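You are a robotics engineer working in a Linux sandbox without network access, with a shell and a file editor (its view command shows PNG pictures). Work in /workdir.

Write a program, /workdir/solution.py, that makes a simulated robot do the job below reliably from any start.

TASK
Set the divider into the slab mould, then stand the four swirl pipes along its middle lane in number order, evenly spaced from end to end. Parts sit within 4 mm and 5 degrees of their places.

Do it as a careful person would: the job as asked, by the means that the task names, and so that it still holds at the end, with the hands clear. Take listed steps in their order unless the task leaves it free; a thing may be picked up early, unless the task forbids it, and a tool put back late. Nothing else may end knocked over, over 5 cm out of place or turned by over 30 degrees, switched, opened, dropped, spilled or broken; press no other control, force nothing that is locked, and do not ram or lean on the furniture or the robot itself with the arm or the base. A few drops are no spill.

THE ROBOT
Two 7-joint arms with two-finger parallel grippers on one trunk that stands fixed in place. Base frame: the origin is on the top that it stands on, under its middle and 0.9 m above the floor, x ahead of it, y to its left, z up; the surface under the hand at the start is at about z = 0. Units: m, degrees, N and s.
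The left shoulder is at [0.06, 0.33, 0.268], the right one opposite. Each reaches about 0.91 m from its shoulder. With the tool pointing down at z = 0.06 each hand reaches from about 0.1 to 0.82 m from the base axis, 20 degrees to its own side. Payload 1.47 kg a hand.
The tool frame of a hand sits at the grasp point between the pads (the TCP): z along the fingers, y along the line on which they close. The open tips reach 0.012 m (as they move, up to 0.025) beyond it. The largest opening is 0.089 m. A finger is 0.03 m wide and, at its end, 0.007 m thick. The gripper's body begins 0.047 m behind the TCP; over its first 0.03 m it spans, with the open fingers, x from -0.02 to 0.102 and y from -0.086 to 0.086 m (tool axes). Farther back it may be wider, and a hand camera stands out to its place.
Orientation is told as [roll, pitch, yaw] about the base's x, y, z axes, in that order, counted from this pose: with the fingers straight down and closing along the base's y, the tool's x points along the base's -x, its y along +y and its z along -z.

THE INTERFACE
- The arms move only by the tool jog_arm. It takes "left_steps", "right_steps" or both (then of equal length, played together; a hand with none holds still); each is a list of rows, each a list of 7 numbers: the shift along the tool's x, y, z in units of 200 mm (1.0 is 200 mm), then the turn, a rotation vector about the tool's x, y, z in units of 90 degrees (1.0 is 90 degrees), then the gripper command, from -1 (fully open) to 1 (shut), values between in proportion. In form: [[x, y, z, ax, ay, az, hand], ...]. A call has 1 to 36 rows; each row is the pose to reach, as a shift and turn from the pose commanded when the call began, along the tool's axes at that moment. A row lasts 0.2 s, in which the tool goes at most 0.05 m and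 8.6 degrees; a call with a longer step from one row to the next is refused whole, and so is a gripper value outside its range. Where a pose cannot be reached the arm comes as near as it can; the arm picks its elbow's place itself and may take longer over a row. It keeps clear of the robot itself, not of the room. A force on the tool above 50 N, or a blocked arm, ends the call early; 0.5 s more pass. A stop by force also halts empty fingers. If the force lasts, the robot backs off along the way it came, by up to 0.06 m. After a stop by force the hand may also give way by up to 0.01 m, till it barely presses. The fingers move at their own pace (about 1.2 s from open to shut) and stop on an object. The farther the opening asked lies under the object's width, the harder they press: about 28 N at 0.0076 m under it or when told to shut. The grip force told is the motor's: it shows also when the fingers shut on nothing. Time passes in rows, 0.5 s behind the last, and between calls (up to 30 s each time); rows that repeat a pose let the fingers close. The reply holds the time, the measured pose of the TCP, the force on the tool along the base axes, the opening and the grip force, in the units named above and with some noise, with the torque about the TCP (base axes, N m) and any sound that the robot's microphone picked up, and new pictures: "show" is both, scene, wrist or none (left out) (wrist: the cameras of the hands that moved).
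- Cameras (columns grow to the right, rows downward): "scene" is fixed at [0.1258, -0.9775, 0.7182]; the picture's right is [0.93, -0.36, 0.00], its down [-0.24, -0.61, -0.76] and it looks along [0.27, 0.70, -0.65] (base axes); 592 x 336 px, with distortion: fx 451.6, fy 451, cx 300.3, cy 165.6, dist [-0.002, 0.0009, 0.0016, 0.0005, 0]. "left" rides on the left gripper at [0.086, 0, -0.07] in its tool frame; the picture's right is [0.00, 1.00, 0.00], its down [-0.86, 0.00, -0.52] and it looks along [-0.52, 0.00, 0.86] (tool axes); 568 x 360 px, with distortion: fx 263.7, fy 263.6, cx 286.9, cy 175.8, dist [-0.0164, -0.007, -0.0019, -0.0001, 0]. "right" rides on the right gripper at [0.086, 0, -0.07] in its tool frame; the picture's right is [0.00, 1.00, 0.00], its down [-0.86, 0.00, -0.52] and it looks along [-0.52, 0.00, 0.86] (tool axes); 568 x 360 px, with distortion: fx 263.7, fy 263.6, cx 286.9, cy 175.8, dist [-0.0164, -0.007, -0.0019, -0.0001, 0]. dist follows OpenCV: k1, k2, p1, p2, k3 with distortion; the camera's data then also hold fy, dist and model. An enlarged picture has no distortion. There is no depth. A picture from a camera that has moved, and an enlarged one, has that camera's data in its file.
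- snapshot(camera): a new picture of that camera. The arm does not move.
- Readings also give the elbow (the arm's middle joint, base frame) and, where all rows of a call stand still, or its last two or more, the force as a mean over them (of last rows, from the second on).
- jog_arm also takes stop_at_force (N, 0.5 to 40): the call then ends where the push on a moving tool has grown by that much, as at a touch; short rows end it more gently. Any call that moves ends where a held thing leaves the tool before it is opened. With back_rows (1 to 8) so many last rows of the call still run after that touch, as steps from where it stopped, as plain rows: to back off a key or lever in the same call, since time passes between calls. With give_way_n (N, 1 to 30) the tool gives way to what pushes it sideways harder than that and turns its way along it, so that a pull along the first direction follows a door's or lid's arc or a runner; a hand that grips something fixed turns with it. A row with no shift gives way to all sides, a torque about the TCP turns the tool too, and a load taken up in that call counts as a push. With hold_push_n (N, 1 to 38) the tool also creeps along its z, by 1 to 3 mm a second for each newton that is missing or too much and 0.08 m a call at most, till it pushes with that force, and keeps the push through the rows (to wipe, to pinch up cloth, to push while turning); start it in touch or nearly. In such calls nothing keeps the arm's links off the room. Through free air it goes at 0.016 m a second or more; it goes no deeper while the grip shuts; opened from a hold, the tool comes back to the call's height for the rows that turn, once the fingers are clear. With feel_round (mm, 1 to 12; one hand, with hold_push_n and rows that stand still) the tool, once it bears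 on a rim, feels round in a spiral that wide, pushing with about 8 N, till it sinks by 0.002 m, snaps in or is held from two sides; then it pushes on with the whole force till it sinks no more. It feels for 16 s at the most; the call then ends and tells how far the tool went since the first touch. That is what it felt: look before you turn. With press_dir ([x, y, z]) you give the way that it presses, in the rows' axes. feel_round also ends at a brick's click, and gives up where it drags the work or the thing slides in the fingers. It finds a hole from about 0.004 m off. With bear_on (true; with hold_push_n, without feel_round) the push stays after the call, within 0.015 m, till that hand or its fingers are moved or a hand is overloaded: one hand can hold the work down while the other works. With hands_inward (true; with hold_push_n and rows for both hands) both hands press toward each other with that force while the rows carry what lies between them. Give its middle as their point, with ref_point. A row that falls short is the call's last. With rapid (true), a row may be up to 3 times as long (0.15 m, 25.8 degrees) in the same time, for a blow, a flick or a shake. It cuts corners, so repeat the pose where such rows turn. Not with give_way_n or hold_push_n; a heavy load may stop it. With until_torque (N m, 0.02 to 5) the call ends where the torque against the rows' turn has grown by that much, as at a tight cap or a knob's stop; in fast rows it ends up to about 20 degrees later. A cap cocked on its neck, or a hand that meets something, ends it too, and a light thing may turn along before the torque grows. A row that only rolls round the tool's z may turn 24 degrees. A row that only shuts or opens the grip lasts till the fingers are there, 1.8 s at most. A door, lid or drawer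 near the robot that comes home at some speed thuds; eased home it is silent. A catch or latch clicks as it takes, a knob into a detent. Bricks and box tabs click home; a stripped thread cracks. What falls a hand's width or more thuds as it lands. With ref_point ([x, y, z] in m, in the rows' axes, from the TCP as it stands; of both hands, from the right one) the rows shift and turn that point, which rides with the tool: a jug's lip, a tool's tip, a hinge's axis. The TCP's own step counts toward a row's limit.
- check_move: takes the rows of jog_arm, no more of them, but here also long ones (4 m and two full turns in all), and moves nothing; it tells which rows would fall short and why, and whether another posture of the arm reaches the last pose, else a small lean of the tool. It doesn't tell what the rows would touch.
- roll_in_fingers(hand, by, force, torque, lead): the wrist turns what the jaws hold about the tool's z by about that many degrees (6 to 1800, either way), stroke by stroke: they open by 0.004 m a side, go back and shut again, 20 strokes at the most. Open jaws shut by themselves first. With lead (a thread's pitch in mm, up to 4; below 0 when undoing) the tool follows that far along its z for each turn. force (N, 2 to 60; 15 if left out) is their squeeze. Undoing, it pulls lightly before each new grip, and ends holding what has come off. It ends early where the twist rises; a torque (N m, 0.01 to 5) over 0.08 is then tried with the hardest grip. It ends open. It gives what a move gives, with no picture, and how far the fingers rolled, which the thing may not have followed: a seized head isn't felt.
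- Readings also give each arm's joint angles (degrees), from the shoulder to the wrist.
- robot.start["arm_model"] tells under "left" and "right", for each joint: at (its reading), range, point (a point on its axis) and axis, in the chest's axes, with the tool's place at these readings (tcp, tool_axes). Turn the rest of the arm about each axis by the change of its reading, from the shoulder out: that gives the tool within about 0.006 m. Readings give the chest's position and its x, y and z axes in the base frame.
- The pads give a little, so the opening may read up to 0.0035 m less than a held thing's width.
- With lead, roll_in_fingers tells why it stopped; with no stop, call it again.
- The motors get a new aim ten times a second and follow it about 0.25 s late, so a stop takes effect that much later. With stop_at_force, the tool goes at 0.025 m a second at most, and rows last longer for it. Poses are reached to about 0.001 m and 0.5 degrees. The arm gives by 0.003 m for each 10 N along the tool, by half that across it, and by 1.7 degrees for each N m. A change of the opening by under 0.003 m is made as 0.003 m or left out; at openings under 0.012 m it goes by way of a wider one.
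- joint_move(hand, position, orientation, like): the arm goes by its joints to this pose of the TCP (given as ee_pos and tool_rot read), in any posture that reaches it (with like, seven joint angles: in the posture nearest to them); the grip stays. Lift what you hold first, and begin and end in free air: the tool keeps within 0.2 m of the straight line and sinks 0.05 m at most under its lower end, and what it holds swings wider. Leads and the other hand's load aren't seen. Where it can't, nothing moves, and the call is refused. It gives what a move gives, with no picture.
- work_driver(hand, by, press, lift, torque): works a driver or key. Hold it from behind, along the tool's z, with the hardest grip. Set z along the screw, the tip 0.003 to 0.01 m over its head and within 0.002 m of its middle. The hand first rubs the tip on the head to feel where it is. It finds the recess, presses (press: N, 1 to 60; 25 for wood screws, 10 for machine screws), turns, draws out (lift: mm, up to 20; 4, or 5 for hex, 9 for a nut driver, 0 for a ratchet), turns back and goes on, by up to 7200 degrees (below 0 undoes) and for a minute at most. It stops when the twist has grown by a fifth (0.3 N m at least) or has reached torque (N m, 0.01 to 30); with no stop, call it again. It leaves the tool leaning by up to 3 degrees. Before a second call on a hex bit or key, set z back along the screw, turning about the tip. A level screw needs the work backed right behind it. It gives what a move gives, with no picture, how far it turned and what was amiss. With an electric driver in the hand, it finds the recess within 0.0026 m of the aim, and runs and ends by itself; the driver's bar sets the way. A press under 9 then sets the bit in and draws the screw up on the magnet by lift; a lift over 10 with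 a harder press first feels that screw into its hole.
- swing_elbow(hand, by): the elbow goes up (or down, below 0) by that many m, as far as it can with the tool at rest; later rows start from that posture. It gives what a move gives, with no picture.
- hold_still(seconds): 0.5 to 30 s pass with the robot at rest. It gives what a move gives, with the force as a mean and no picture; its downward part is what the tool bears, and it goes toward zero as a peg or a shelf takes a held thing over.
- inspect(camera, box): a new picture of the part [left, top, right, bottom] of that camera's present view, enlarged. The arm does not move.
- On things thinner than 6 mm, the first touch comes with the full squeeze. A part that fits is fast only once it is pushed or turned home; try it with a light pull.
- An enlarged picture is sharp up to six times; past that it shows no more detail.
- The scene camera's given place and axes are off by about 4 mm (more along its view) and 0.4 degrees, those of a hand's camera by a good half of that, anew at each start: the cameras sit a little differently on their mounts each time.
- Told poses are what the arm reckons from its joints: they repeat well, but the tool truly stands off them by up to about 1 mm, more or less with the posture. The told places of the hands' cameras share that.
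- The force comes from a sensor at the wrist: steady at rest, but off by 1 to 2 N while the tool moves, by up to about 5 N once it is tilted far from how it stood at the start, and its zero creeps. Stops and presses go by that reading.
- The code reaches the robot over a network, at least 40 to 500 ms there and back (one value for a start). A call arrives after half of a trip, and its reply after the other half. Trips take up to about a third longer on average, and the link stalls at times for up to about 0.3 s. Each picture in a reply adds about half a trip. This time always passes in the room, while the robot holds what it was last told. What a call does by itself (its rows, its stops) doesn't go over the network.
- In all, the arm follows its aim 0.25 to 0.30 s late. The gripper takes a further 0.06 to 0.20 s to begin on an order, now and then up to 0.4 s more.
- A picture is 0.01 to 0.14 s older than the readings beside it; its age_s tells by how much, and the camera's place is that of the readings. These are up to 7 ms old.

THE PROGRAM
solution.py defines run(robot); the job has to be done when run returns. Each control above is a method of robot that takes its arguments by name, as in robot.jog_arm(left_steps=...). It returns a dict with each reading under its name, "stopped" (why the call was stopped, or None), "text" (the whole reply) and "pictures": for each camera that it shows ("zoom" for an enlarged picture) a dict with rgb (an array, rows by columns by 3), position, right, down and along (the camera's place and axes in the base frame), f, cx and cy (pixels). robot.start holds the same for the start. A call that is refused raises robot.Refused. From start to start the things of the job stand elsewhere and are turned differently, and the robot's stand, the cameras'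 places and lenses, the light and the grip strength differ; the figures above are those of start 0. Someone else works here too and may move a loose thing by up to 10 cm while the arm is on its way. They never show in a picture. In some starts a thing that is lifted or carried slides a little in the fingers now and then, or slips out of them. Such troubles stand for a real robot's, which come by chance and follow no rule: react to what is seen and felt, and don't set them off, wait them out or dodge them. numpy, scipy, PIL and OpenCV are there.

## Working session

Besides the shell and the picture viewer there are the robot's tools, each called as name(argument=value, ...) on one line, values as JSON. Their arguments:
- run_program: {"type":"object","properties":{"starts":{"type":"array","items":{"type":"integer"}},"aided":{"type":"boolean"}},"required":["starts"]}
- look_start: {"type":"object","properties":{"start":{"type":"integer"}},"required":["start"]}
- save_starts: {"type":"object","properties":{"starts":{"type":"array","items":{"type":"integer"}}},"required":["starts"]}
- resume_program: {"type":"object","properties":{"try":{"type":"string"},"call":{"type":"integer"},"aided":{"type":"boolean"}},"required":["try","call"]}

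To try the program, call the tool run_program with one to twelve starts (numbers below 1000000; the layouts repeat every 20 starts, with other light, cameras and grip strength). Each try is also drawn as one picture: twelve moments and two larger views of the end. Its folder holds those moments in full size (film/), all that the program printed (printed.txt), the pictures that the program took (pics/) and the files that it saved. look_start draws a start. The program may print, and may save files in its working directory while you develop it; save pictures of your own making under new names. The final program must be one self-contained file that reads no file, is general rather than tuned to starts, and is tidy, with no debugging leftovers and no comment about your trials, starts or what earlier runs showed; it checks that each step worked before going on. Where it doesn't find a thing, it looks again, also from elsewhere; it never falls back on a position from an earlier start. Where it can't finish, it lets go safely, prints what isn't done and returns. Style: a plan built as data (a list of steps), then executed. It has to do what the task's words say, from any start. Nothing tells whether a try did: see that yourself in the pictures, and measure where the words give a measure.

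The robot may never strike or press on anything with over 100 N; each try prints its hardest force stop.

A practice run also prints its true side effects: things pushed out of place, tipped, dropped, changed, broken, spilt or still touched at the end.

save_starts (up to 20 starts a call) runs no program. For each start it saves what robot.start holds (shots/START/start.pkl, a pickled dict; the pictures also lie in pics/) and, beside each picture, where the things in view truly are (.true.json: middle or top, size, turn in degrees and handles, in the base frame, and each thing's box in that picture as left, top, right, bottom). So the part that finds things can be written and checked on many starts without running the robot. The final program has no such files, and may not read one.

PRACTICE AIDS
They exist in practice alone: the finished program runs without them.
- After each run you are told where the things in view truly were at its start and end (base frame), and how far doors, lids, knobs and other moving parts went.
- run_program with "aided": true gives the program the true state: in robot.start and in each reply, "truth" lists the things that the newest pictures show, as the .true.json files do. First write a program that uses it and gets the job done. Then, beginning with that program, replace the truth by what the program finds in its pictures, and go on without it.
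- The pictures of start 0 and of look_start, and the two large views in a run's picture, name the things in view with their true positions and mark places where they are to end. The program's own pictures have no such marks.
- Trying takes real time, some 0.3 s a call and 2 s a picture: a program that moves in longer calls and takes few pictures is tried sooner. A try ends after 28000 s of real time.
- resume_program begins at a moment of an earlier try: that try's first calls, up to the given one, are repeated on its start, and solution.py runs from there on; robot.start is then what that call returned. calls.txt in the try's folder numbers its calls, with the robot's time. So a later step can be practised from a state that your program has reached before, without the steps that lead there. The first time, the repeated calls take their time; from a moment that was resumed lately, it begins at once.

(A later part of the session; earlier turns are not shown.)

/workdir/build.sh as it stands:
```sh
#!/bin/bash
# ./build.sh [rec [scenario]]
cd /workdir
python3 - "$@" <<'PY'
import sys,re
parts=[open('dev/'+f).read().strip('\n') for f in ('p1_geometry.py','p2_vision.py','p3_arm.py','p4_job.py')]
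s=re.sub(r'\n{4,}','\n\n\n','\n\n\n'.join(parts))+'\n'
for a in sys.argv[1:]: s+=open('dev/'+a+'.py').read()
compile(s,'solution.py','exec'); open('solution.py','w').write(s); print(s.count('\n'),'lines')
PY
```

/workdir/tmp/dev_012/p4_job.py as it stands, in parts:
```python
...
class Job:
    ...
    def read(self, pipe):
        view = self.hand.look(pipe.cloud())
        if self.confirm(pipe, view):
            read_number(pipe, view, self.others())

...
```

```bash
cd /workdir && cat dev/p4_job.py
```

```text
# ---------------------------------------------------------------- the job

BENCH = (0.10, 0.85, -0.80, 0.05)       # the area that is searched
LOOKOUTS = [(0.40, -0.60), (0.48, -0.36), (0.30, -0.40), (0.58, -0.50), (0.45, -0.15)]
NUMBERS = (1, 2, 3, 4)
CARRY_HEIGHT = 0.155                    # of a carried thing's lowest point
SECOND_TRIES = 0.001 * np.array([(0, 0), (1.5, 0), (-1.5, 0), (0, 1.5), (0, -1.5), (3, 0), (-3, 0)])
TOUCH = 4.0                             # newtons that end a careful move

# Where the tool takes a part, in the part's frame.
OVER_BOTH_WALLS = tool_pose([0.0, 0.0, 0.068], 0)
FROM_ABOVE = tool_pose([0.0, 0.0, PIPE_LENGTH + 0.002], 0)
ASLANT = tool_pose([-0.010, 0.0, PIPE_LENGTH - 0.02], 0, -45)
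WHILE_LYING = [turn(Y, -90) @ tool_pose([along, 0.0, 0.009], side, pitch)
               for pitch in (0, 20) for along in (0.055, 0.035, 0.075, 0.018, 0.092) for side in (0, 180)]


def lookout(spot):
    return viewpoint([*spot[:2], 0.46], 90, 22)


def overview(part, quarter_turns=0):
    """The tool pose for a close look down on the mould or the divider."""
    yaw = (heading(part.pose) + 90 * quarter_turns - 30) % 360 + 30
    return viewpoint(carried(shift(*part.middle[:2], 0.34) @ turn(Z, yaw), -0.07 * X), min(yaw, 280), 12)


class Job:
    """What is known about the parts, and the actions that the plan is made of."""

    def __init__(self, robot):
        self.robot = robot
        self.hand = Hand(robot, "right", mid_yaw=150.0)
        self.mould = self.divider = self.jug = None
        self.pipes = []
        self.held = self.hold = self.taken_from = None
        self.free_patch = None          # the bench where the divider stood
        self.pipe_places = []           # where pipes were last seen before they were lost
        self.bumps = []                 # grasps on the way to which the hand touched something
        self.picks = 0

    def others(self, part=None):
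        return [thing for thing in (self.mould, self.divider, self.jug, *self.pipes) if thing not in (None, part)]

    def obstacles(self, part):
        return np.vstack([thing.cloud() for thing in self.others(part)])

    def floor_under(self, point):
        inside = np.abs(carried(inverse(self.mould.pose), point)[:2]) < MOULD_INSIDE
        return MOULD_FLOOR if inside.all() else 0.0

    # ------------------------------------------------------------ finding the mould and the divider

    def look_from(self, tool, around=None):
        self.hand.travel(tool)
        return self.hand.look(around)

    def confirm(self, part, view=None):
        """Measures a part afresh where it was last seen; False if it is not there."""
        floor = 0.0 if part is self.mould else self.floor_under(part.middle)
        fitted = measure(part, [view or self.hand.look(part.cloud())], self.others(part), floor)
        if fitted.support > part.sure:
            part.pose = fitted.pose
        return fitted.support > part.sure

    def search(self, part, views, hiding=()):
        """The best fit of a part anywhere on the bench; the divider may also stand in the mould."""
        floors = (0.0, MOULD_FLOOR) if part is self.divider else (0.0,)
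        fits = [measure(part.at(pose), views, hiding, floor) for floor in floors
                for pose in likely_poses(part.outline, floor, part.yaws, views, BENCH, 4, hiding)
                if part is not self.divider or self.floor_under(pose[:3, 3]) == floor]
        return max(fits, key=support_of, default=part)

    def locate(self, part):
        """Looks down on the mould or the divider, and searches the bench if it has been moved."""
        if self.confirm(part, self.look_from(overview(part), part.cloud())):
            return
        for spot in (part.middle, *LOOKOUTS):
            found = self.search(part, [self.look_from(lookout(spot))])
            if found.support > part.sure / 2:
                part.pose = found.pose
                if self.confirm(part, self.look_from(overview(part), part.cloud())):
                    return
        raise Setback(f"the {part.name} is not to be seen")

    def park_left_hand(self):
        left = Hand(self.robot, "left", mid_yaw=0.0)
        goal = tool_pose([0.35, 0.25, 0.40], 0)
        left.move(goal)
        if apart(left.pose, goal)[0] > 0.05:
            raise Setback("the left hand did not get there")

    def survey(self):
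        """Finds the mould and the divider, and corrects the camera's mount on views from three sides."""
        self.mould = self.divider = None
        views = [self.look_from(lookout(LOOKOUTS[0]))]
        for spot in LOOKOUTS[1:]:
            views.append(self.look_from(lookout(spot)))
            parts = [self.search(kind(np.eye(4)), views) for kind in (Mould, Divider)]
            if all(part.support > part.sure / 2 for part in parts):
                break
        else:
            raise Setback("they are not to be seen")
        sightings = []
        for part, sides in zip(parts, ((0, 1, 2), (2, 1, 0))):
            part.pose = part.flat_on(0.0)
            close = [self.look_from(overview(part, side), part.cloud()) for side in sides]
            close = [view for view in close if fit(part, [view]).support > part.sure / 2]
            if len(close) < 2:
                raise Setback(f"a closer look does not show the {part.name}")
            sightings.append((part, close))
        calibrate([(part, views + close) for part, close in sightings], self.hand.mount, parts)
        if any(fit(part, close, play=UNMOVED, reach=0.002).support < part.sure for part, close in sightings):
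            raise Setback("the views from different sides do not agree")
        self.mould, self.divider = parts
        self.free_patch = self.divider.pose
        jug = self.search(Jug(np.eye(4)), views + [view for _, close in sightings for view in close], parts)
        self.jug = jug if jug.support > jug.sure else None

    # ------------------------------------------------------------ finding and reading the pipes

    def pipe_guesses(self, view):
        for floor, count in ((0.0, 6), (MOULD_FLOOR, 6)):
            for pose in likely_poses(Pipe.outline, floor, [0.0], [view], BENCH, count, self.others()):
                if self.floor_under(pose[:3, 3]) == floor:
                    yield Pipe(pose)
        for pose in likely_poses(Pipe.lying_outline, 0.0, np.arange(0.0, 180.0, 5.0), [view], BENCH, 12,
                                 self.others()):
            ends = [carried(pose, end * PIPE_LENGTH / 2 * X) for end in (-1, 1)]
            if any(self.floor_under(end) for end in ends):
                continue
            gaps = [min((np.hypot(*(end - place)[:2]) for place in self.pipe_places), default=0) for end in ends]
            yield Pipe(lying_at(pose[:3, 3], heading(pose) + 180 * (gaps[0] > gaps[1])))

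    def find_pipes(self):
        """Looks for the pipes that are not accounted for, and reads their numbers."""
        for spot in LOOKOUTS[1:] + LOOKOUTS[:1]:
            if len(self.pipes) == len(NUMBERS):
                break
            view, known = self.look_from(lookout(spot)), len(self.pipes)
            for guess in self.pipe_guesses(view):
                pipe = fit(guess, [view], self.others())
                is_new = all(np.linalg.norm(pipe.middle - other.middle) > 0.035 for other in self.pipes)
                if is_new and pipe.support > pipe.sure / 2 and self.confirm(pipe):
                    self.pipes.append(pipe)
                if len(self.pipes) == len(NUMBERS):
                    break
            for pipe in self.pipes[known:]:
                if not self.walk_round(pipe):
                    self.pipes.remove(pipe)

    def reading_poses(self, pipe):
        """Tool poses round a standing pipe, each the one that shows most of the wall not yet seen."""
        upright = shift(*pipe.middle - PIPE_LENGTH / 2 * Z)
        wall = circle(PIPE_RADIUS, DIGIT_BAND[0], angles=np.arange(0, 360, 15)).points
        unseen = 1.5 - unit(wall[:, :2]) @ unit(pipe.middle[:2] - SHOULDER[:2])
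        options = []
        for distance, yaw in itertools.product((0.17, 0.11), range(0, 360, 20)):
            eye = carried(shift(*pipe.middle[:2], 0.28) @ turn(Z, yaw), -distance * X)
            tool = viewpoint(eye, np.clip((yaw + 20) % 360 - 20, 45, 275))
            shown = faces(wall, eye - upright[:3, 3], 60)
            for thing in self.others(pipe):
                shown &= ~thing.hides(eye, carried(upright, wall))
            if comfortable(tool):
                options.append((tool, shown & np.roll(shown, 1) & np.roll(shown, -1)))
        for _ in range(min(len(options), 7)):
            tool, shown = options.pop(np.argmax([unseen @ shown for _, shown in options]))
            unseen[shown] *= 0.1
            yield tool

    def walk_round(self, pipe):
        """Looks at a pipe from one side after another till its number shows; False if no pipe is there."""
        is_there = False
        for count, tool in enumerate(self.reading_poses(pipe), 1):
            view = self.look_from(tool, pipe.cloud())
            if self.confirm(pipe, view):
                is_there = True
                read_number(pipe, view, self.others(pipe))
            if pipe.number or count >= 3 and (pipe.lying or not is_there):
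                break
        return is_there

    def pipe_numbered(self, number):
        """The pipe with this number, upright; pipes are searched for and stood up as needed."""
        for _ in range(2 * len(NUMBERS)):
            if all(pipe.number != number for pipe in self.pipes):
                self.find_pipes()
            matching = [pipe for pipe in self.pipes if pipe.number == number]
            unread = [pipe for pipe in self.pipes if not pipe.number]
            fallen = [pipe for pipe in matching or unread if lean(pipe.pose) > 45]
            if fallen:
                self.stand_up(fallen[0])
            elif len(matching) == 1:
                return matching[0]
            elif not matching and len({pipe.number for pipe in self.pipes}) == len(NUMBERS):
                unread[0].number = number
            else:
                break
        raise Setback("it is not to be found")

    # ------------------------------------------------------------ moving a part

    def best(self, part, options, tool_for, opening=None):
        """The first of the options that is in reach, clear of the other parts and unlike those that bumped."""
        points, opening = self.obstacles(part), part.opening if opening is None else opening

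        def room(tool):
            close = points[np.linalg.norm(points - tool[:3, 3], axis=1) < 0.3]
            return min(clearance(tool, opening, close) / 0.004, 1.0) if len(close) else 1.0

        def merit(option):
            tool = tool_for(option)
            bumps = sum(max(0.0, abs(bump[:3, 1] @ tool[:3, 1]) - 0.7) for bump in self.bumps
                        if apart(bump, tool)[0] < 0.012)
            return room(tool) - 3 * bumps - (not comfortable(tool)) / 2

        choice = max(options, key=merit, default=None)
        if choice is None or room(tool_for(choice)) < 0.2:
            raise NoRoom(f"the hand has no room at the {part.name}")
        return choice

    def pick(self, part, grasp):
        """Comes down on a part by sight and touch, and grips it."""
        hand = self.hand
        hand.travel(raised(part.pose @ grasp, TRAVEL_HEIGHT))
        hand.set_opening(part.opening)
        for least_height in (part.cloud()[:, 2].max() + 0.03, 0.0):
            if not self.confirm(part):
                self.pipes = [pipe for pipe in self.pipes if pipe is not part]
                raise Setback(f"the {part.name} is no longer where it was")
            goal = part.pose @ grasp
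            if hand.feel(raised(goal, max(goal[2, 3], least_height)), TOUCH):
                self.bumps.append(goal)
                raise Setback("the hand touched something on its way down")
        if not near(hand.pose, goal, 0.003, 3.0):
            self.bumps.append(goal)
            raise Setback(f"the hand does not reach the {part.name}")
        self.picks += 1
        self.held, self.taken_from, self.hold = part, part.pose, inverse(hand.pose) @ part.pose
        hand.grip(part.width)

    def watch(self, base=None):
        """Measures how far the held part has slid in the fingers, and checks that its base is still there."""
        part, tool = self.held, self.hand.pose
        part.pose = tool @ self.hold
        views = [self.hand.look(), self.hand.look(part.cloud())]
        pads = shift(*tool[:3, 3]) @ turn(Z, heading(tool @ FINGERS_DOWN))
        best = part.at(part.pose)
        best.support = 0.75 * part.sure
        for slide in np.arange(0.0, 0.045, 0.004):
            fitted = fit(part.at(shift(z=-slide) @ part.pose), views, self.others(part), IN_THE_FINGERS, pads, 0.005)
            best = max(best, fitted, key=support_of)
            if best.support > CLEAR_FIT:
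                break
        part.pose, self.hold = best.pose, inverse(tool) @ best.pose
        if base and fit(base, views, self.others(base), UNMOVED, reach=0.002).support < base.sure / 2:
            raise Setback(f"the {base.name} is no longer where it was")

    def carry(self, place):
        """Lifts the held part clear of everything and brings it over a place."""
        def lifted(pose):
            return shift(z=CARRY_HEIGHT - self.held.at(pose).cloud()[:, 2].min()) @ pose @ inverse(self.hold)

        self.hand.rise(lifted(self.held.pose)[2, 3], step=0.012)
        self.watch()
        self.hand.rise(max(lifted(self.held.pose)[2, 3], lifted(place)[2, 3]), step=0.012)
        self.hand.move(lifted(place), step=0.025)

    def put(self, place, base=None, rim=0.0):
        """Lowers the held part to its place, past the rim of a base if there is one, and lets go."""
        def wanted(above):
            return shift(z=above) @ place @ shift(*aside)

        def lower(above):
            return self.hand.feel(wanted(above) @ inverse(self.hold), TOUCH)

        def line_up(above, base):
            for _ in range(3):
                touched = lower(above)
                self.watch(base)
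                if touched or near(self.hand.aim @ self.hold, wanted(above), 0.0007, 0.7):
                    break
            return near(self.held.pose, wanted(above), 0.002, 2.0)

        aside = (0.0, 0.0)
        self.carry(wanted(0.0))
        for aside in SECOND_TRIES:
            if line_up(rim + 0.016, base):
                if line_up(0.003, None) or near(self.held.pose, wanted(0.0), 0.002, 2.0):
                    lower(-0.0015)
                    self.let_go(wanted(0.0))
                    return
            self.hand.rise((wanted(rim + 0.016) @ inverse(self.hold))[2, 3], step=0.012)
        raise Setback(f"the {self.held.name} does not go into its place")

    def let_go(self, pose):
        self.hand.set_opening(self.held.opening)
        self.held.pose, self.held = pose, None
        self.hand.rise(TRAVEL_HEIGHT, step=0.02)

    def recover(self):
        """Puts back what is held, raises the hand, lets things settle and forgets the loose pipes."""
        lost = self.held
        with contextlib.suppress(Setback, self.robot.Refused):
            if self.hand.holding:
                self.put(self.taken_from)
        with contextlib.suppress(Setback, self.robot.Refused):
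            if self.hand.holding:
                self.hand.feel(shift(z=-CARRY_HEIGHT) @ self.hand.aim, TOUCH)
        with contextlib.suppress(Setback, self.robot.Refused):
            if self.held:
                self.let_go(self.taken_from)
            self.hand.rise(TRAVEL_HEIGHT, step=0.02)
            self.robot.hold_still(seconds=2.0)
        self.pipe_places += [pipe.middle for pipe in self.pipes if not pipe.lying]
        self.pipes = [pipe for pipe in self.pipes if pipe is not lost and self.floor_under(pipe.middle)]

    # ------------------------------------------------------------ standing a fallen pipe up

    def free_place(self, pipe, pose_at, yaws):
        """A pose in the free patch at which the hand can hold the pipe aslant."""
        spots = carried(self.free_patch, np.array([*itertools.product((0, 0.04, -0.04), (0, 0.03, -0.03), [0])]))
        spots = [spot for spot in spots
                 if all(np.hypot(*(spot - other.middle)[:2]) > 0.1 for other in self.pipes if other is not pipe)]
        return self.best(pipe, [pose_at(spot, yaw) for spot in spots for yaw in yaws], lambda pose: pose @ ASLANT)

    def roll_clear(self, pipe):
        """Rolls a lying pipe a little away from the nearest thing, under the shut fingertips."""
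        level = shift(*pipe.middle) @ turn(Z, pointing(pipe.pose))
        points = carried(inverse(level), self.obstacles(pipe))
        nearest = points[np.linalg.norm(points * [0.5, 1.0, 1.0], axis=1).argmin()]
        facing = level @ turn(Z, 90 * np.sign(nearest[1]))

        def tool_for(option):
            lead, tilt, along = option
            return facing @ turn(Y, -tilt) @ tool_pose([lead, along, PIPE_RADIUS + fingertip(0.0)], 0)

        options = list(itertools.product((0.010, 0.0, -0.006), (0, 10, 20, 30), (0.0, 0.025, -0.025)))
        lead, tilt, _ = option = self.best(pipe, options, tool_for, opening=0.0)
        self.pipes.remove(pipe)
        self.hand.travel(raised(tool_for(option), TRAVEL_HEIGHT))
        self.hand.set_opening(0.0)
        self.hand.feel(shift(z=-0.004) @ tool_for(option), TOUCH)
        if not near(self.hand.pose, tool_for(option), 0.007, 3.0):
            self.bumps.append(tool_for(option))
            raise Setback("the fingertips do not reach the pipe")
        way, slope = lead + 0.014, np.radians(tilt)
        stroke = way * (1 + np.cos(slope)) * facing[:3, 0] + (way * np.sin(slope) + 0.001) * Z
        self.hand.feel(shift(*-stroke) @ self.hand.aim, 3 * TOUCH)
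        self.hand.rise(TRAVEL_HEIGHT, step=0.02)
        self.hand.set_opening(pipe.opening)

    def stand_up(self, pipe):
        """Lays a pipe in the free patch with its top end outward, and tips it upright from there."""
        outward = (255, 270, 240, 225)
        if not pipe.lying:
            foot = pipe.middle * [1, 1, 0]
            pipe.pose = self.best(pipe, [shift(*foot) @ turn(Z, yaw) for yaw in (90, 270, 60, 240, 120, 210)],
                                  lambda pose: pose @ ASLANT)
            place = self.free_place(pipe, lying_at, outward)
            self.pick(pipe, ASLANT)
            self.put(place)
            pipe.pose = upended(pipe.pose)

        pipe.pose = lying_at(pipe.middle, pointing(pipe.pose))
        place = self.free_place(pipe, lying_at, outward)
        if not near(pipe.pose, place, 0.03, 20):
            try:
                self.pick(pipe, self.best(pipe, WHILE_LYING, lambda grasp: pipe.pose @ grasp))
            except NoRoom:
                return self.roll_clear(pipe)
            self.put(place)

        place = self.free_place(pipe, lambda spot, yaw: shift(*spot) @ turn(Z, yaw), (270, 240, 90, 60, 120))
        self.pick(pipe, ASLANT)
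        self.put(place)
        self.pipes.remove(pipe)

    # ------------------------------------------------------------ the steps

    @property
    def seat(self):
        return self.mould.pose @ shift(z=MOULD_FLOOR)

    def slot(self, number):
        """A pipe's place: the middle of its equal share of the lane, number 1 on the left.

        The divider has some play in the mould; the place is reckoned halfway between the two.
        """
        return blend(self.seat, self.divider.pose, 0.5) @ shift(x=LANE[0] * (1 - (2 * number - 1) / len(NUMBERS)))

    def divider_seated(self):
        self.locate(self.mould)
        self.locate(self.divider)
        if self.seat[:3, 0] @ self.divider.pose[:3, 0] < 0:
            self.divider.pose = self.divider.pose @ turn(Z, 180)
        return near(self.divider.pose, self.seat, 0.004, 2.5)

    def set_divider(self):
        if self.divider_seated():
            return
        if any(self.floor_under(pipe.middle) for pipe in self.pipes):
            raise Setback("it seems out of place, but pipes stand in it")
        self.pick(self.divider, OVER_BOTH_WALLS)
        self.put(self.seat, self.mould, MOULD_RIM - MOULD_FLOOR)
        if not self.divider_seated():
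            raise Setback("it does not sit on the mould's floor")

    def pipe_placed(self, pipe):
        if not self.divider_seated():
            raise Setback("the divider is not in the mould")
        if not self.floor_under(pipe.middle):
            return False
        if not self.confirm(pipe):
            self.pipes.remove(pipe)
            raise Setback("it is not seen standing in the lane")
        return np.linalg.norm(pipe.middle - pipe.at(self.slot(pipe.number)).middle) < 0.0025 and lean(pipe.pose) < 3

    def stand_pipe(self, number):
        """The fingers close across the lane; where they can, they leave the number facing the robot."""
        pipe = self.pipe_numbered(number)
        if self.pipe_placed(pipe):
            return
        grasps = [(spin, turn(Z, side) @ FROM_ABOVE @ turn(Y, pitch))
                  for pitch in (0, 20) for spin in sorted(range(-90, 90, 5), key=abs) for side in (0, 180)]
        spin, grasp = self.best(pipe, grasps, lambda option: pipe.pose @ turn(Z, option[0]) @ option[1])
        pipe.pose = pipe.pose @ turn(Z, spin)
        self.pick(pipe, grasp)
        self.put(self.slot(number), self.divider, PLATE_HEIGHT)
        if not self.pipe_placed(pipe):
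            raise Setback("it stands beside its place")


# ---------------------------------------------------------------- the plan

Step = namedtuple("Step", "what action arguments vital")

PREPARATION = [
    Step("move the left hand aside", Job.park_left_hand, (), True),
    Step("find the mould and the divider", Job.survey, (), True),
]
WORK = [
    Step("set the divider into the mould", Job.set_divider, (), True),
    *[Step(f"stand pipe {number} in the middle lane", Job.stand_pipe, (number,), False) for number in NUMBERS],
]
ATTEMPTS, PASSES = 10, 3


def attempt(job, step):
    for _ in range(ATTEMPTS):
        try:
            step.action(job, *step.arguments)
            return True
        except (Setback, job.robot.Refused) as reason:
            print(f"{step.what}: {reason}")
            job.recover()
    return False


def execute(job, steps):
    """Takes the steps in their order and returns those that are not done."""
    undone = []
    for index, step in enumerate(steps):
        if not attempt(job, step):
            undone.append(step)
            if step.vital:
                return undone + steps[index + 1:]
    return undone


def run(robot):
    job = Job(robot)
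    undone = execute(job, PREPARATION)
    if undone:
        undone += WORK
    else:
        for _ in range(PASSES):         # a step leaves alone what it finds done, so the last pass only checks
            picks = job.picks
            undone = execute(job, WORK)
            if job.picks == picks or any(step.vital for step in undone):
                break
    print("Not done: " + "; ".join(step.what for step in undone) if undone else "Done.")
```

```bash
cd /workdir && cat dev/p2_vision.py
```

```text
# ---------------------------------------------------------------- seeing

class View:
    """A picture of the hand camera. `mount` is the correction of the camera's told place."""

    def __init__(self, picture, tool, opening, mount):
        self.tool, self.opening, self.mount = tool, opening, mount
        self.told = shift(*picture["position"])
        self.told[:3, :3] = Rotation.from_matrix(
            np.column_stack([picture["right"], picture["down"], picture["along"]])).as_matrix()
        self.f = picture["f"]
        self.centre = np.array([picture["cx"], picture["cy"]]) - 0.5
        self.size = np.array(picture["rgb"].shape[1::-1])
        light = np.log(cv2.GaussianBlur(picture["rgb"].astype(np.float32), (0, 0), 0.9) + 12.0)
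        channels = light @ CHANNELS.T
        slope = np.gradient(channels[..., BRIGHTNESS], axis=1)
        grain = cv2.medianBlur(cv2.convertScaleAbs(slope - cv2.blur(slope, (7, 7)), alpha=4000), 31) / 4000
        self.channels = np.dstack([channels, grain]).astype(np.float32)

    @property
    def eye(self):
        return carried(self.told, self.mount[:3])

    def project(self, points, change=0.0):
        """The points' pixels and the pixels per metre there."""
        seen = carried(inverse(self.told @ nudge(self.mount + change)), points)
        scale = self.f / np.maximum(seen[..., 2], 0.005)
        return seen[..., :2] * scale[..., None] + self.centre, scale

    def sample(self, pixels):
        pixels = np.clip(pixels, -10, 2000).astype(np.float32)
        return cv2.remap(self.channels, pixels, None, cv2.INTER_LINEAR, borderMode=cv2.BORDER_REPLICATE)

    def shows(self, points, things=()):
        """Which points are in the picture and behind neither the fingers nor one of the things."""
        pixels = self.project(points)[0]
        shown = ((pixels > 3) & (pixels < self.size - 4)).all(1)
        back = inverse(self.tool)
        fingers = [(low - 0.001, high + 0.002) for low, high in finger_boxes(self.opening)]
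        shown[shown] = ~boxes_hide(fingers, carried(back, self.eye), carried(back, points[shown]))
        for thing in things:
            shown[shown] = ~thing.hides(self.eye, points[shown])
        return shown


# Where the edges were found in a view, and how clearly each stands out from the grain (0 to 1).
Match = namedtuple("Match", "view points tangents normals pixels clarity")


def match_edges(part, view, reach, others):
    """Looks across each visible edge of the part, up to `reach` away, for that edge in the picture."""
    edges = part.edges(carried(inverse(part.pose), view.eye))
    shown = view.shows(carried(part.pose, edges.points), [part, *others])
    if shown.sum() < 3:
        return None
    points, tangents, higher, channel = (field[shown] for field in edges)
    pixels, scale = view.project(carried(part.pose, points))
    along = unit(view.project(carried(part.pose, points + 1e-4 * tangents))[0] - pixels)
    normals = along[:, ::-1] * [-1, 1]
    sense = np.sign(((view.project(carried(part.pose, points + 1e-4 * higher))[0] - pixels) * normals).sum(1))

    steps = np.linspace(-1.0, 1.0, 41)
    span = np.maximum(reach * scale, 2.5)
    probes = pixels[:, None] + (span[:, None] * steps)[..., None] * normals[:, None]
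    slope = sum(side * view.sample(probes + side * normals[:, None] + aside * along[:, None])
                for side in (-1, 1) for aside in (-2, 0, 2)) / 6
    rows = np.arange(len(points))
    slope = slope[rows, :, channel]
    slope = np.where(sense[:, None] == 0, np.abs(slope), slope * sense[:, None])
    before, here, after = slope[:, :-2], slope[:, 1:-1], slope[:, 2:]
    faint = 0.004 + 3.0 * view.sample(pixels[:, None])[..., GRAIN]
    clarity = ((here >= before) & (here > after) & (here > 0)) * here ** 4 / (here ** 4 + faint ** 4)
    best = (clarity * np.sqrt(np.abs(here)) * np.exp(-steps[1:-1] ** 2)).argmax(1)
    before, here, after = before[rows, best], here[rows, best], after[rows, best]
    between = np.clip((after - before) / np.maximum(2 * (2 * here - before - after), 1e-9), -0.5, 0.5)
    offsets = span * (steps[best + 1] + between * (steps[1] - steps[0]))
    return Match(view, points, tangents, normals, pixels + offsets[:, None] * normals, clarity[rows, best])


def misses(match, pose, change=0.0):
    """How far, in metres, the edges at this pose lie from the matched ones, and the size of a pixel."""
    pixels, scale = match.view.project(carried(pose, match.points), change)
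    return ((pixels - match.pixels) * match.normals).sum(1) / scale, 1 / scale


def freedom(shifts, turns):
    return np.r_[shifts, np.radians(turns)]


ON_A_SURFACE = freedom([0.003, 0.003, 1e-5], [1e-3, 1e-3, 3.0])
PROPPED_UP = freedom([0.004, 0.004, 0.004], [3.0, 3.0, 3.0])
IN_THE_FINGERS = freedom([0.0003, 0.001, 0.008], [0.5, 2.0, 0.5])
UNMOVED = freedom([0.0002, 0.0002, 1e-5], [1e-3, 1e-3, 0.2])
MOUNT_PLAY = freedom([0.0015, 0.0015, 0.003], [0.2, 0.2, 0.2])
CLEAR_FIT = 0.8                         # the support of a fit that leaves no doubt


def fit(part, views, others=(), play=ON_A_SURFACE, frame=None, reach=0.008):
    """A copy of the part, moved until its edges lie on those in the views.

    `play` says how far it may plausibly shift and turn about the axes of `frame` (else level ones).
    Its support is the share of edges found, in the direction where that share is smallest.
    """
    part = part.at(part.pose)
    part.support = 0.0
    frame = shift(*part.middle) if frame is None else frame
    within, change = inverse(frame) @ part.pose, np.zeros(6)
    for span in np.geomspace(reach, 0.0012, 5):
        matches = [m for m in (match_edges(part, view, span, others) for view in views) if m]
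        if not matches:
            return part
        change = solve(lambda c: [misses(m, frame @ nudge(c) @ within) for m in matches],
                       matches, change, play, span)
        part.pose = frame @ nudge(change) @ within
    miss, pixel = np.hstack([misses(m, part.pose) for m in matches])
    agree = np.hstack([m.clarity for m in matches]) * (np.abs(miss) < np.maximum(0.0007, 1.5 * pixel))
    directions = np.vstack([m.tangents for m in matches]) ** 2
    overall = agree.sum() / max(len(agree), 30)
    part.support = min(overall, *((agree @ directions + 6 * overall) / (directions.sum(0) + 6)))
    return part


def support_of(part):
    return part.support


def measure(part, views, others, floor):
    """The best of ever freer fits: flat on the floor close by, farther off, and propped up on something."""
    flat = part.at(part.flat_on(floor))
    best = fit(flat, views, others, reach=0.003)
    if best.support < CLEAR_FIT:
        best = max(best, fit(fit(flat, views, others), views, others, reach=0.003), key=support_of)
    if best.support < CLEAR_FIT - 0.1:
        for start in (part, best):
            propped = fit(fit(start, views, others, PROPPED_UP), views, others, PROPPED_UP, reach=0.004)
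            if propped.support > CLEAR_FIT:
                return propped
    return best


def solve(errors, matches, values, play, span):
    """Robust Gauss-Newton steps; a picture counts as no more than a dozen independent readings."""
    trust = np.hstack([m.clarity * min(1.0, 12 / len(m.clarity)) for m in matches]) / 0.0003 ** 2
    for _ in range(3):
        miss, pixel = np.hstack(errors(values))
        slopes = np.column_stack([(np.hstack(errors(values + step))[0] - miss) / 1e-5
                                  for step in 1e-5 * np.eye(len(values))])
        weights = trust / (1 + (miss / np.maximum(span / 2, 1.2 * pixel)) ** 2) ** 2
        values = values - np.linalg.solve((slopes.T * weights) @ slopes + np.diag(play ** -2.0),
                                          slopes.T @ (weights * miss) + values / play ** 2)
    return values


def calibrate(sightings, mount, things):
    """Corrects the camera's mount so that all views of each part agree: (part, views) pairs."""
    play = np.hstack([MOUNT_PLAY] + [freedom([0.02, 0.02, 0.0003], [0.05, 0.05, 10])] * len(sightings))
    values = np.r_[mount, np.zeros(6 * len(sightings))]
    frames = [part.pose for part, _ in sightings]
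    for span in (0.006, 0.004, 0.003, 0.002, 0.0012):
        pairs = [(k, match_edges(part, view, span, [t for t in things if t is not part]))
                 for k, (part, views) in enumerate(sightings) for view in views]
        pairs = [(k, m) for k, m in pairs if m]
        values = solve(lambda v: [misses(m, frames[k] @ nudge(v[6 * k + 6:6 * k + 12]), v[:6] - mount)
                                  for k, m in pairs], [m for _, m in pairs], values, play, span)
        mount[:] = values[:6]
        for k, (part, _) in enumerate(sightings):
            part.pose = frames[k] @ nudge(values[6 * k + 6:6 * k + 12] * [1, 1, 0, 0, 0, 1])


def edge_map(views, xs, ys, z, things=()):
    """The edges that the views agree on at one height, as complex numbers of doubled direction."""
    grid = np.stack([*np.meshgrid(xs, ys), np.full((len(ys), len(xs)), z)], -1)
    total, count = 0j, 0.0
    for view in views:
        shown = view.shows(grid.reshape(-1, 3), things).reshape(grid.shape[:2])
        down, across = np.gradient(view.sample(view.project(grid)[0])[..., BRIGHTNESS])
        slope = across + 1j * down
        total = total + shown * slope ** 2 / (np.abs(slope) ** 2 + 0.04 ** 2)
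        count = count + shown
    both = (total / np.maximum(count, min(len(views), 2))).astype(np.complex64)
    both = both.view(np.float32).reshape(*both.shape, 2)
    return cv2.GaussianBlur(both, (0, 0), 0.8) - cv2.GaussianBlur(both, (0, 0), 5.0)


def likely_poses(outline, floor, yaws, views, area, count, things=()):
    """Slides a level outline over the area (left, right, low, high) and lists where it fits best."""
    cell = 0.002
    xs, ys = np.arange(area[0], area[1], cell), np.arange(area[2], area[3], cell)
    heights = np.round(outline.points[:, 2], 4)
    maps = {z: edge_map(views, xs, ys, floor + z, things) for z in set(heights)}
    half = int(np.hypot(*outline.points[:, :2].T).max() / cell) + 2
    scores = np.zeros((len(yaws), len(ys), len(xs)), np.float32)
    for score, yaw in zip(scores, yaws):
        cells = np.round(carried(turn(Z, yaw), outline.points) / cell).astype(int) + half
        doubled = -(carried(turn(Z, yaw), outline.tangents) @ [1, 1j, 0]) ** 2
        for z, (k, component) in itertools.product(maps, enumerate((doubled.real, doubled.imag))):
            kernel = np.zeros((2 * half + 1,) * 2, np.float32)
            np.add.at(kernel, (cells[heights == z, 1], cells[heights == z, 0]), component[heights == z])
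            score += cv2.filter2D(np.ascontiguousarray(maps[z][..., k]), -1, kernel,
                                  borderType=cv2.BORDER_CONSTANT)
    best = scores.max(0)
    rows, columns = np.nonzero((best == maximum_filter(best, 11)) & (best > 0))
    return [shift(xs[columns[k]], ys[rows[k]], floor) @ turn(Z, yaws[scores[:, rows[k], columns[k]].argmax()])
            for k in np.argsort(-best[rows, columns])[:count]]




def digit_picture(strokes):
    """A digit in ink, at two cells to the millimetre."""
    paper = np.zeros((210, 160), np.float32)
    cv2.polylines(paper, [np.round(10 * np.add(strokes, (8, 2))).astype(np.int32)], False, 1.0, 30)
    return cv2.GaussianBlur(cv2.resize(paper, None, fx=0.2, fy=0.2, interpolation=cv2.INTER_AREA), (0, 0), 1.0)


def read_number(pipe, view, things):
    """Unrolls the pipe's wall and compares it with the digits, either way up.

    A number that is plainly read is noted, and the pose is turned so that it is on the +y side.
    """
    angles = np.arange(0.0, 410.0, np.degrees(0.0005 / PIPE_RADIUS))
    wall = np.array([circle(PIPE_RADIUS, z, angles=angles).points for z in np.arange(*DIGIT_BAND, 0.0005)[::-1]])
    readings = []
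    for pose in (pipe.pose, upended(pipe.pose)):
        points = carried(pose, wall)
        shown = view.shows(points.reshape(-1, 3), things).reshape(wall.shape[:2])
        shown &= faces(wall, carried(inverse(pose), view.eye), 70)
        ink = -view.sample(view.project(points)[0])[..., BRIGHTNESS]
        for number, strokes in DIGIT_STROKES.items():
            digit = digit_picture(strokes)
            seen = cv2.matchTemplate(shown.astype(np.float32), np.ones_like(digit), cv2.TM_CCORR) / digit.size
            dark = cv2.matchTemplate(ink, digit, cv2.TM_CCOEFF) / (digit.var() * digit.size)
            likeness = cv2.matchTemplate(ink, digit, cv2.TM_CCOEFF_NORMED) * (seen > 0.97) * (dark > 0.25)
            angle = angles[likeness.max(0).argmax() + digit.shape[1] // 2]
            readings.append((likeness.max(), number, pose @ turn(Z, angle - 90)))
    (second, _, _), (best, number, pose) = sorted(readings, key=lambda reading: reading[0])[-2:]
    if best > 0.8 and best > second + 0.1:
        pipe.number, pipe.pose = number, pose


def faces(wall, eye, within):
    """Which points of a pipe's wall are turned toward the eye, in the pipe's frame."""
    return (unit(wall[..., :2]) * unit(eye[:2] - wall[..., :2])).sum(-1) > np.cos(np.radians(within))
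```

View /workdir/start0/pics/000_scene.png

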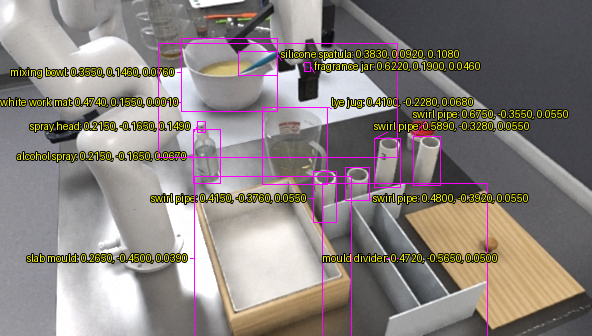

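```bash
cd /workdir && cat dev/rec.py dev/drop.py dev/drop1.py dev/flip.py dev/t21.py; ls runs; cat start0/pics/000_scene.json; ls start0 start0/pics
```

```text
# ---- development wrapper
import pickle as _pickle, traceback as _tb, time as _time
_LOG = open('trace.txt', 'w')
_STATE = dict(truth=None, clock=0.0, n=0)
def _say(*a): print('[%3d %6.1f]' % (_STATE['n'], _STATE['clock']), *a, file=_LOG, flush=True)
class _Rec:
    def __init__(s, robot):
        s._r = robot; s.start = robot.start; s.Refused = robot.Refused; s.log = []
    def __getattr__(s, name):
        def call(**k):
            r = getattr(s._r, name)(**k); s.log.append((name, k, r)); _STATE['n'] += 1
            _STATE['clock'] = r.get('clock', _STATE['clock'])
            if r.get('pictures'): _STATE['truth'] = r.get('truth')
            if r.get('stopped'): _say('STOP', r['stopped'][:70], r.get('right_ee_pos'), r.get('right_wrist_force'))
            if 'sound' in r.get('text', '').lower() or 'thud' in r.get('text', ''): _say('SOUND', r['text'][-150:].replace('\n', ' '))
            return r
        return call
def _err(part):
    names = {'mould': 'slab mould', 'divider': 'mould divider', 'pipe': 'swirl pipe', 'jug': 'lye jug'}
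    c = [t for t in _STATE['truth'] or () if t['name'] == names[part.name]]
    if not c: return ''
    t = min(c, key=lambda t: np.linalg.norm(part.middle - t['centre']))
    return 'err %s tilt %.1f/%s' % (np.round((part.middle - t['centre']) * 1000, 1), lean(part.pose), t['tilt']) + (
        ' yaw %.1f' % (wrapped(2 * (heading(part.pose) - t['yaw'])) / 2) if part.name != 'pipe' else '')
_fit = fit
def fit(part, views, others=(), play=ON_A_SURFACE, frame=None, reach=0.008):
    import sys
    f = _fit(part, views, others, play, frame, reach)
    who = sys._getframe(1).f_code.co_name + '<' + sys._getframe(2).f_code.co_name
    if who.startswith('measure'): return f
    _say('  fit', who, part.name, np.round(f.middle, 4), 'lying' * bool(getattr(f, 'lying', 0)), 'sup %.2f moved %.1f' % (f.support, 1000 * np.linalg.norm(f.middle - part.middle)), _err(f))
    _FITS.append((_STATE['n'], who, part.name, part.pose, f.pose, f.support, [(o.name, o.pose) for o in others], views[0].mount.copy()))
    return f
_FITS = []
_measure = measure
def measure(part, views, others, floor):
    import sys
    f = _measure(part, views, others, floor)
    who = sys._getframe(1).f_code.co_name + '<' + sys._getframe(2).f_code.co_name
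    _say('  fit', who, part.name, np.round(f.middle, 4), ('lying %.0f' % pointing(f.pose)) * bool(getattr(f, 'lying', 0)), 'sup %.2f moved %.1f' % (f.support, 1000 * np.linalg.norm(f.middle - part.middle)), _err(f))
    _FITS.append((_STATE['n'], who, part.name, part.pose, f.pose, f.support, [(o.name, o.pose) for o in others], views[0].mount.copy()))
    return f
def _wrap(cls, name):
    f = getattr(cls, name)
    def g(self, *a, **k):
        _say(name, *[getattr(x, 'name', '') for x in a], *[x for x in a if isinstance(x, int)])
        return f(self, *a, **k)
    setattr(cls, name, g)
for _n in ('pick', 'put', 'let_go', 'recover', 'locate', 'find_pipes', 'stand_up', 'pipe_numbered', 'roll_clear'): _wrap(Job, _n)
_read = read_number
def read_number(pipe, view, things):
    _read(pipe, view, things); _say('  read', np.round(pipe.middle, 3), pipe.number, 'yaw %.0f lean %.0f' % (heading(pipe.pose), lean(pipe.pose)))
_run = run
def run(robot):
    rec = _Rec(robot); t0 = _time.process_time()
    try:
        _run(rec)
    except Exception:
        print(_tb.format_exc()[-900:])
    print('clock %.0f cpu %.0f calls %d' % (_STATE['clock'], _time.process_time() - t0, _STATE['n']))
    _pickle.dump((robot.start, rec.log), open('log.pkl', 'wb')); _pickle.dump(_FITS, open('fits.pkl', 'wb'))

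# ---- development scenario: let one pipe fall over
def _topple(job):
    if _STATE.get('toppled'): return
    rng = np.random.default_rng(int(job.robot.start['pictures']['right']['rgb'].sum()))
    job.find_pipes()
    pipe = job.pipes[rng.integers(len(job.pipes))]
    spin = job.best(pipe, list(rng.permutation(np.arange(-180, 180, 5))), lambda by: pipe.pose @ turn(Z, by) @ FROM_ABOVE)
    pipe.pose = pipe.pose @ turn(Z, spin)
    job.pick(pipe, FROM_ABOVE)
    job.hand.rise(0.27)
    a = rng.uniform(0, 6.28); goal = job.hand.aim
    goal = shift(*goal[:3, 3]) @ turn([np.cos(a), np.sin(a), 0], rng.uniform(12, 20)) @ shift(*-goal[:3, 3]) @ goal
    job.hand.move(goal); job.hand.set_opening(0.06)
    _STATE['toppled'] = True; job.hand.holding = False
    job.robot.hold_still(seconds=3.0)
    raise Setback('TOPPLED %s' % pipe.number)
WORK.insert(1, Step('topple', _topple, (), False))

# ---- development scenario: let one pipe fall over
def _topple(job):
    if _STATE.get('toppled'): return
    rng = np.random.default_rng(int(job.robot.start['pictures']['right']['rgb'].sum()))
    job.find_pipes()
    pipe = min(job.pipes, key=lambda p: np.linalg.norm(p.middle - job.jug.middle) + np.linalg.norm(p.middle - job.mould.middle))
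    spin = job.best(pipe, list(rng.permutation(np.arange(-180, 180, 5))), lambda by: pipe.pose @ turn(Z, by) @ FROM_ABOVE)
    pipe.pose = pipe.pose @ turn(Z, spin)
    job.pick(pipe, FROM_ABOVE)
    job.hand.rise(0.27)
    a = rng.uniform(0, 6.28); goal = job.hand.aim
    goal = shift(*goal[:3, 3]) @ turn([np.cos(a), np.sin(a), 0], rng.uniform(12, 20)) @ shift(*-goal[:3, 3]) @ goal
    job.hand.move(goal); job.hand.set_opening(0.06)
    _STATE['toppled'] = True; job.hand.holding = False
    job.robot.hold_still(seconds=3.0)
    raise Setback('TOPPLED %s' % pipe.number)
WORK.insert(1, Step('topple', _topple, (), False))


# ---- development scenario: take the wrong end for the top once, and force tilted grasps
_stand_up = Job.stand_up
def _wrong(self, pipe):
    if pipe.lying and not _STATE.get('flipped'):
        _STATE['flipped'] = True; pipe.pose = upended(pipe.pose); print('FLIPPED')
    return _stand_up(self, pipe)
Job.stand_up = _wrong
from load import *
class Stop(Exception): pass
for run in ('015_start24','019_start26','019_start27'):
    fits=pickle.load(open('runs/'+run+'/fits.pkl','rb'))
    f=[f for f in fits if f[2]=='pipe' and f[1].startswith('confirm<walk') and 45<lean(f[4])<135 and f[5]>.7][-1]
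    job=Job.__new__(Job); o={n:KINDS[n](p) for n,p in f[6] if n!='pipe'}
    job.mould,job.divider,job.jug=o['mould'],o['divider'],o.get('jug'); pipe=Pipe(f[4]); job.pipes=[pipe]; job.bumps=[]
    class H:
        def travel(s,t): raise Stop
    job.hand=H(); b=job.best
    def best(*a,**k):
        c=b(*a,**k); print('   ',c if isinstance(c,tuple) else 'grasp', comfortable(a[2](c)), round(heading(a[2](c)@FINGERS_DOWN)%360)); best.c=c; best.t=a[2](c); return c
    job.best=best
    for k in range(7):
        print(run,np.round(pipe.middle,3),round(pointing(pipe.pose)))
        pipe.pose=lying_at(pipe.middle,pointing(pipe.pose)); job.pipes=[pipe]
        try: job.best(pipe,WHILE_LYING,lambda g:pipe.pose@g); break
        except NoRoom:
            try: job.roll_clear(pipe)
            except Stop: pipe.pose=shift(*(unit(best.t[:3,0]*[1,1,0])*(best.c[0]+0.014)))@pipe.pose
            except NoRoom: print('no room to roll'); break
002_start1
003_start0
004_start0
005_start0
006_start1
006_start10
006_start11
006_start12
006_start2
006_start3
006_start4
006_start5
006_start6
006_start7
006_start8
006_start9
007_start13
007_start14
007_start15
007_start16
007_start17
007_start18
007_start19
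007_start2
007_start20
007_start21
007_start22
007_start4
008_start11
008_start19
008_start2
008_start6
008_start8
008_start9
009_start0
010_start0
011_start0
012_start1
012_start10
012_start11
012_start19
012_start2
012_start3
012_start4
012_start5
012_start6
012_start7
012_start8
012_start9
013_start1
013_start10
013_start11
013_start12
013_start13
013_start14
013_start19
013_start2
013_start3
013_start5
013_start6
013_start8
014_start15
014_start16
014_start17
014_start18
015_start18
015_start23
015_start24
015_start25
015_start26
015_start27
016_start18
016_start23
017_start101
017_start102
017_start103
017_start104
017_start105
017_start106
017_start107
017_start108
017_start109
017_start110
017_start111
017_start112
018_start107
018_start113
018_start114
018_start115
018_start116
018_start117
018_start118
018_start119
018_start120
018_start121
018_start122
018_start123
019_start25
019_start26
019_start27
{"position": [0.1258, -0.9775, 0.7182], "right": [0.9317, -0.3632, 0.0], "down": [-0.2378, -0.6102, -0.7557], "along": [0.2745, 0.7041, -0.6549], "f": 451.6, "cx": 300.3, "cy": 165.6, "fy": 451.0, "dist": [-0.002, 0.0009, 0.0016, 0.0005, 0], "model": "radial", "age_s": 0.093}start0:
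pics

start0/pics:
000_left.json
000_left.png
000_right.json
000_right.png
000_scene.json
000_scene.png
```

```bash
cd /workdir && python3 - <<'E'
s=open('dev/p4_job.py').read()
s=s.replace("options = list(itertools.product((0.010, 0.0, -0.006), (0, 10, 20, 30), (0.0, 0.025, -0.025)))",
"options = list(itertools.product((0.010, 0.0, -0.006), (0, 10, 20, 30), (0.0, 0.025, -0.025, 0.045, -0.045)))")
open('dev/p4_job.py','w').write(s)
E
./build.sh; cd dev; sed -n 1,30p load.py; cd ..; PYTHONPATH=dev python3 dev/t21.py
```

```text
1196 lines
import os
os.environ['OMP_NUM_THREADS']=os.environ['OPENBLAS_NUM_THREADS']='1'
import pickle, numpy as np, sys, cv2
cv2.setNumThreads(1)
here=os.path.dirname(__file__)
src=''.join(open(os.path.join(here,f)).read()+'\n' for f in sorted(os.listdir(here)) if f.startswith('p') and f[1].isdigit())
exec(compile(src,'core','exec'))
open('/tmp/core.py','w').write(src)
def pose_of(r,side='right'):
    p=shift(*r[side+'_ee_pos']); p[:3,:3]=Rotation.from_euler('xyz',r[side+'_tool_rot'],degrees=True).as_matrix(); return p@FINGERS_DOWN
def load(path):
    start,log=pickle.load(open(path+'/log.pkl','rb'))
    mount=np.zeros(6); out=[]; last=start
    for name,k,r in log:
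        if 'right_ee_pos' in r: last=r
        if name=='inspect':
            v=View(r['pictures']['zoom'],pose_of(last),last['right_grip_width'],mount); v.rgb=r['pictures']['zoom']['rgb']; v.truth=r.get('truth'); out.append(v)
    return start,out,mount
def tr(start,name): return [t for t in start['truth'] if t['name']==name]
def draw(view,parts,others=(),scale=1,fingers=False):
    im=cv2.resize(view.rgb,None,fx=scale,fy=scale,interpolation=cv2.INTER_CUBIC).copy()
    for part in parts:
        e=part.edges(carried(inverse(part.pose),view.eye)); P=carried(part.pose,e.points)
        sh=view.shows(P,[*parts,*others]); px=view.project(P)[0]
        for p,s in zip(px,sh):
            if s: cv2.circle(im,tuple(np.round((p+0.5)*scale-0.5).astype(int)),1,(255,0,0),-1)
    if fingers:
        for lo,hi in finger_boxes(view.opening):
            c=np.array(list(itertools.product(*zip(lo,hi)))); px=view.project(carried(view.tool,c))[0]*scale
            for i in range(8):Traceback (most recent call last):
  File "/workdir/dev/t21.py", line 1, in <module>
    from load import *
  File "/workdir/dev/load.py", line 3, in <module>
    import pickle, numpy as np, sys, cv2
ModuleNotFoundError: No module named 'cv2'
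```

```bash
cd /workdir && echo $PYTHONPATH; python3 dev/t21.py
```

```text
015_start24 [ 0.39  -0.328  0.021] 91
    (-0.006, 30, 0.045) True 181
015_start24 [ 0.398 -0.328  0.021] 91
    (0.01, 0, -0.045) False 1
015_start24 [ 0.374 -0.328  0.021] 91
    (-0.006, 30, 0.045) True 181
015_start24 [ 0.382 -0.328  0.021] 91
    (-0.006, 30, 0.045) True 181
015_start24 [ 0.39  -0.328  0.021] 91
    (-0.006, 30, 0.045) True 181
015_start24 [ 0.398 -0.328  0.021] 91
    (0.01, 0, -0.045) False 1
015_start24 [ 0.374 -0.328  0.021] 91
    (-0.006, 30, 0.045) True 181
019_start26 [ 0.528 -0.259  0.021] 54
    (0.01, 20, -0.045) True 144
019_start26 [ 0.547 -0.273  0.021] 54
    (0.01, 0, 0.0) True 144
019_start26 [ 0.566 -0.287  0.021] 54
    (0.01, 0, 0.0) True 144
019_start26 [ 0.586 -0.301  0.021] 54
    (0.01, 0, 0.0) True 144
019_start26 [ 0.605 -0.316  0.021] 54
    grasp True 54
019_start27 [ 0.478 -0.344  0.021] 30
    (0.01, 0, 0.0) True 120
019_start27 [ 0.49  -0.365  0.021] 30
    grasp True 210
```

```bash
cd /workdir && ./build.sh rec drop1 flip
```

```text
1286 lines
```

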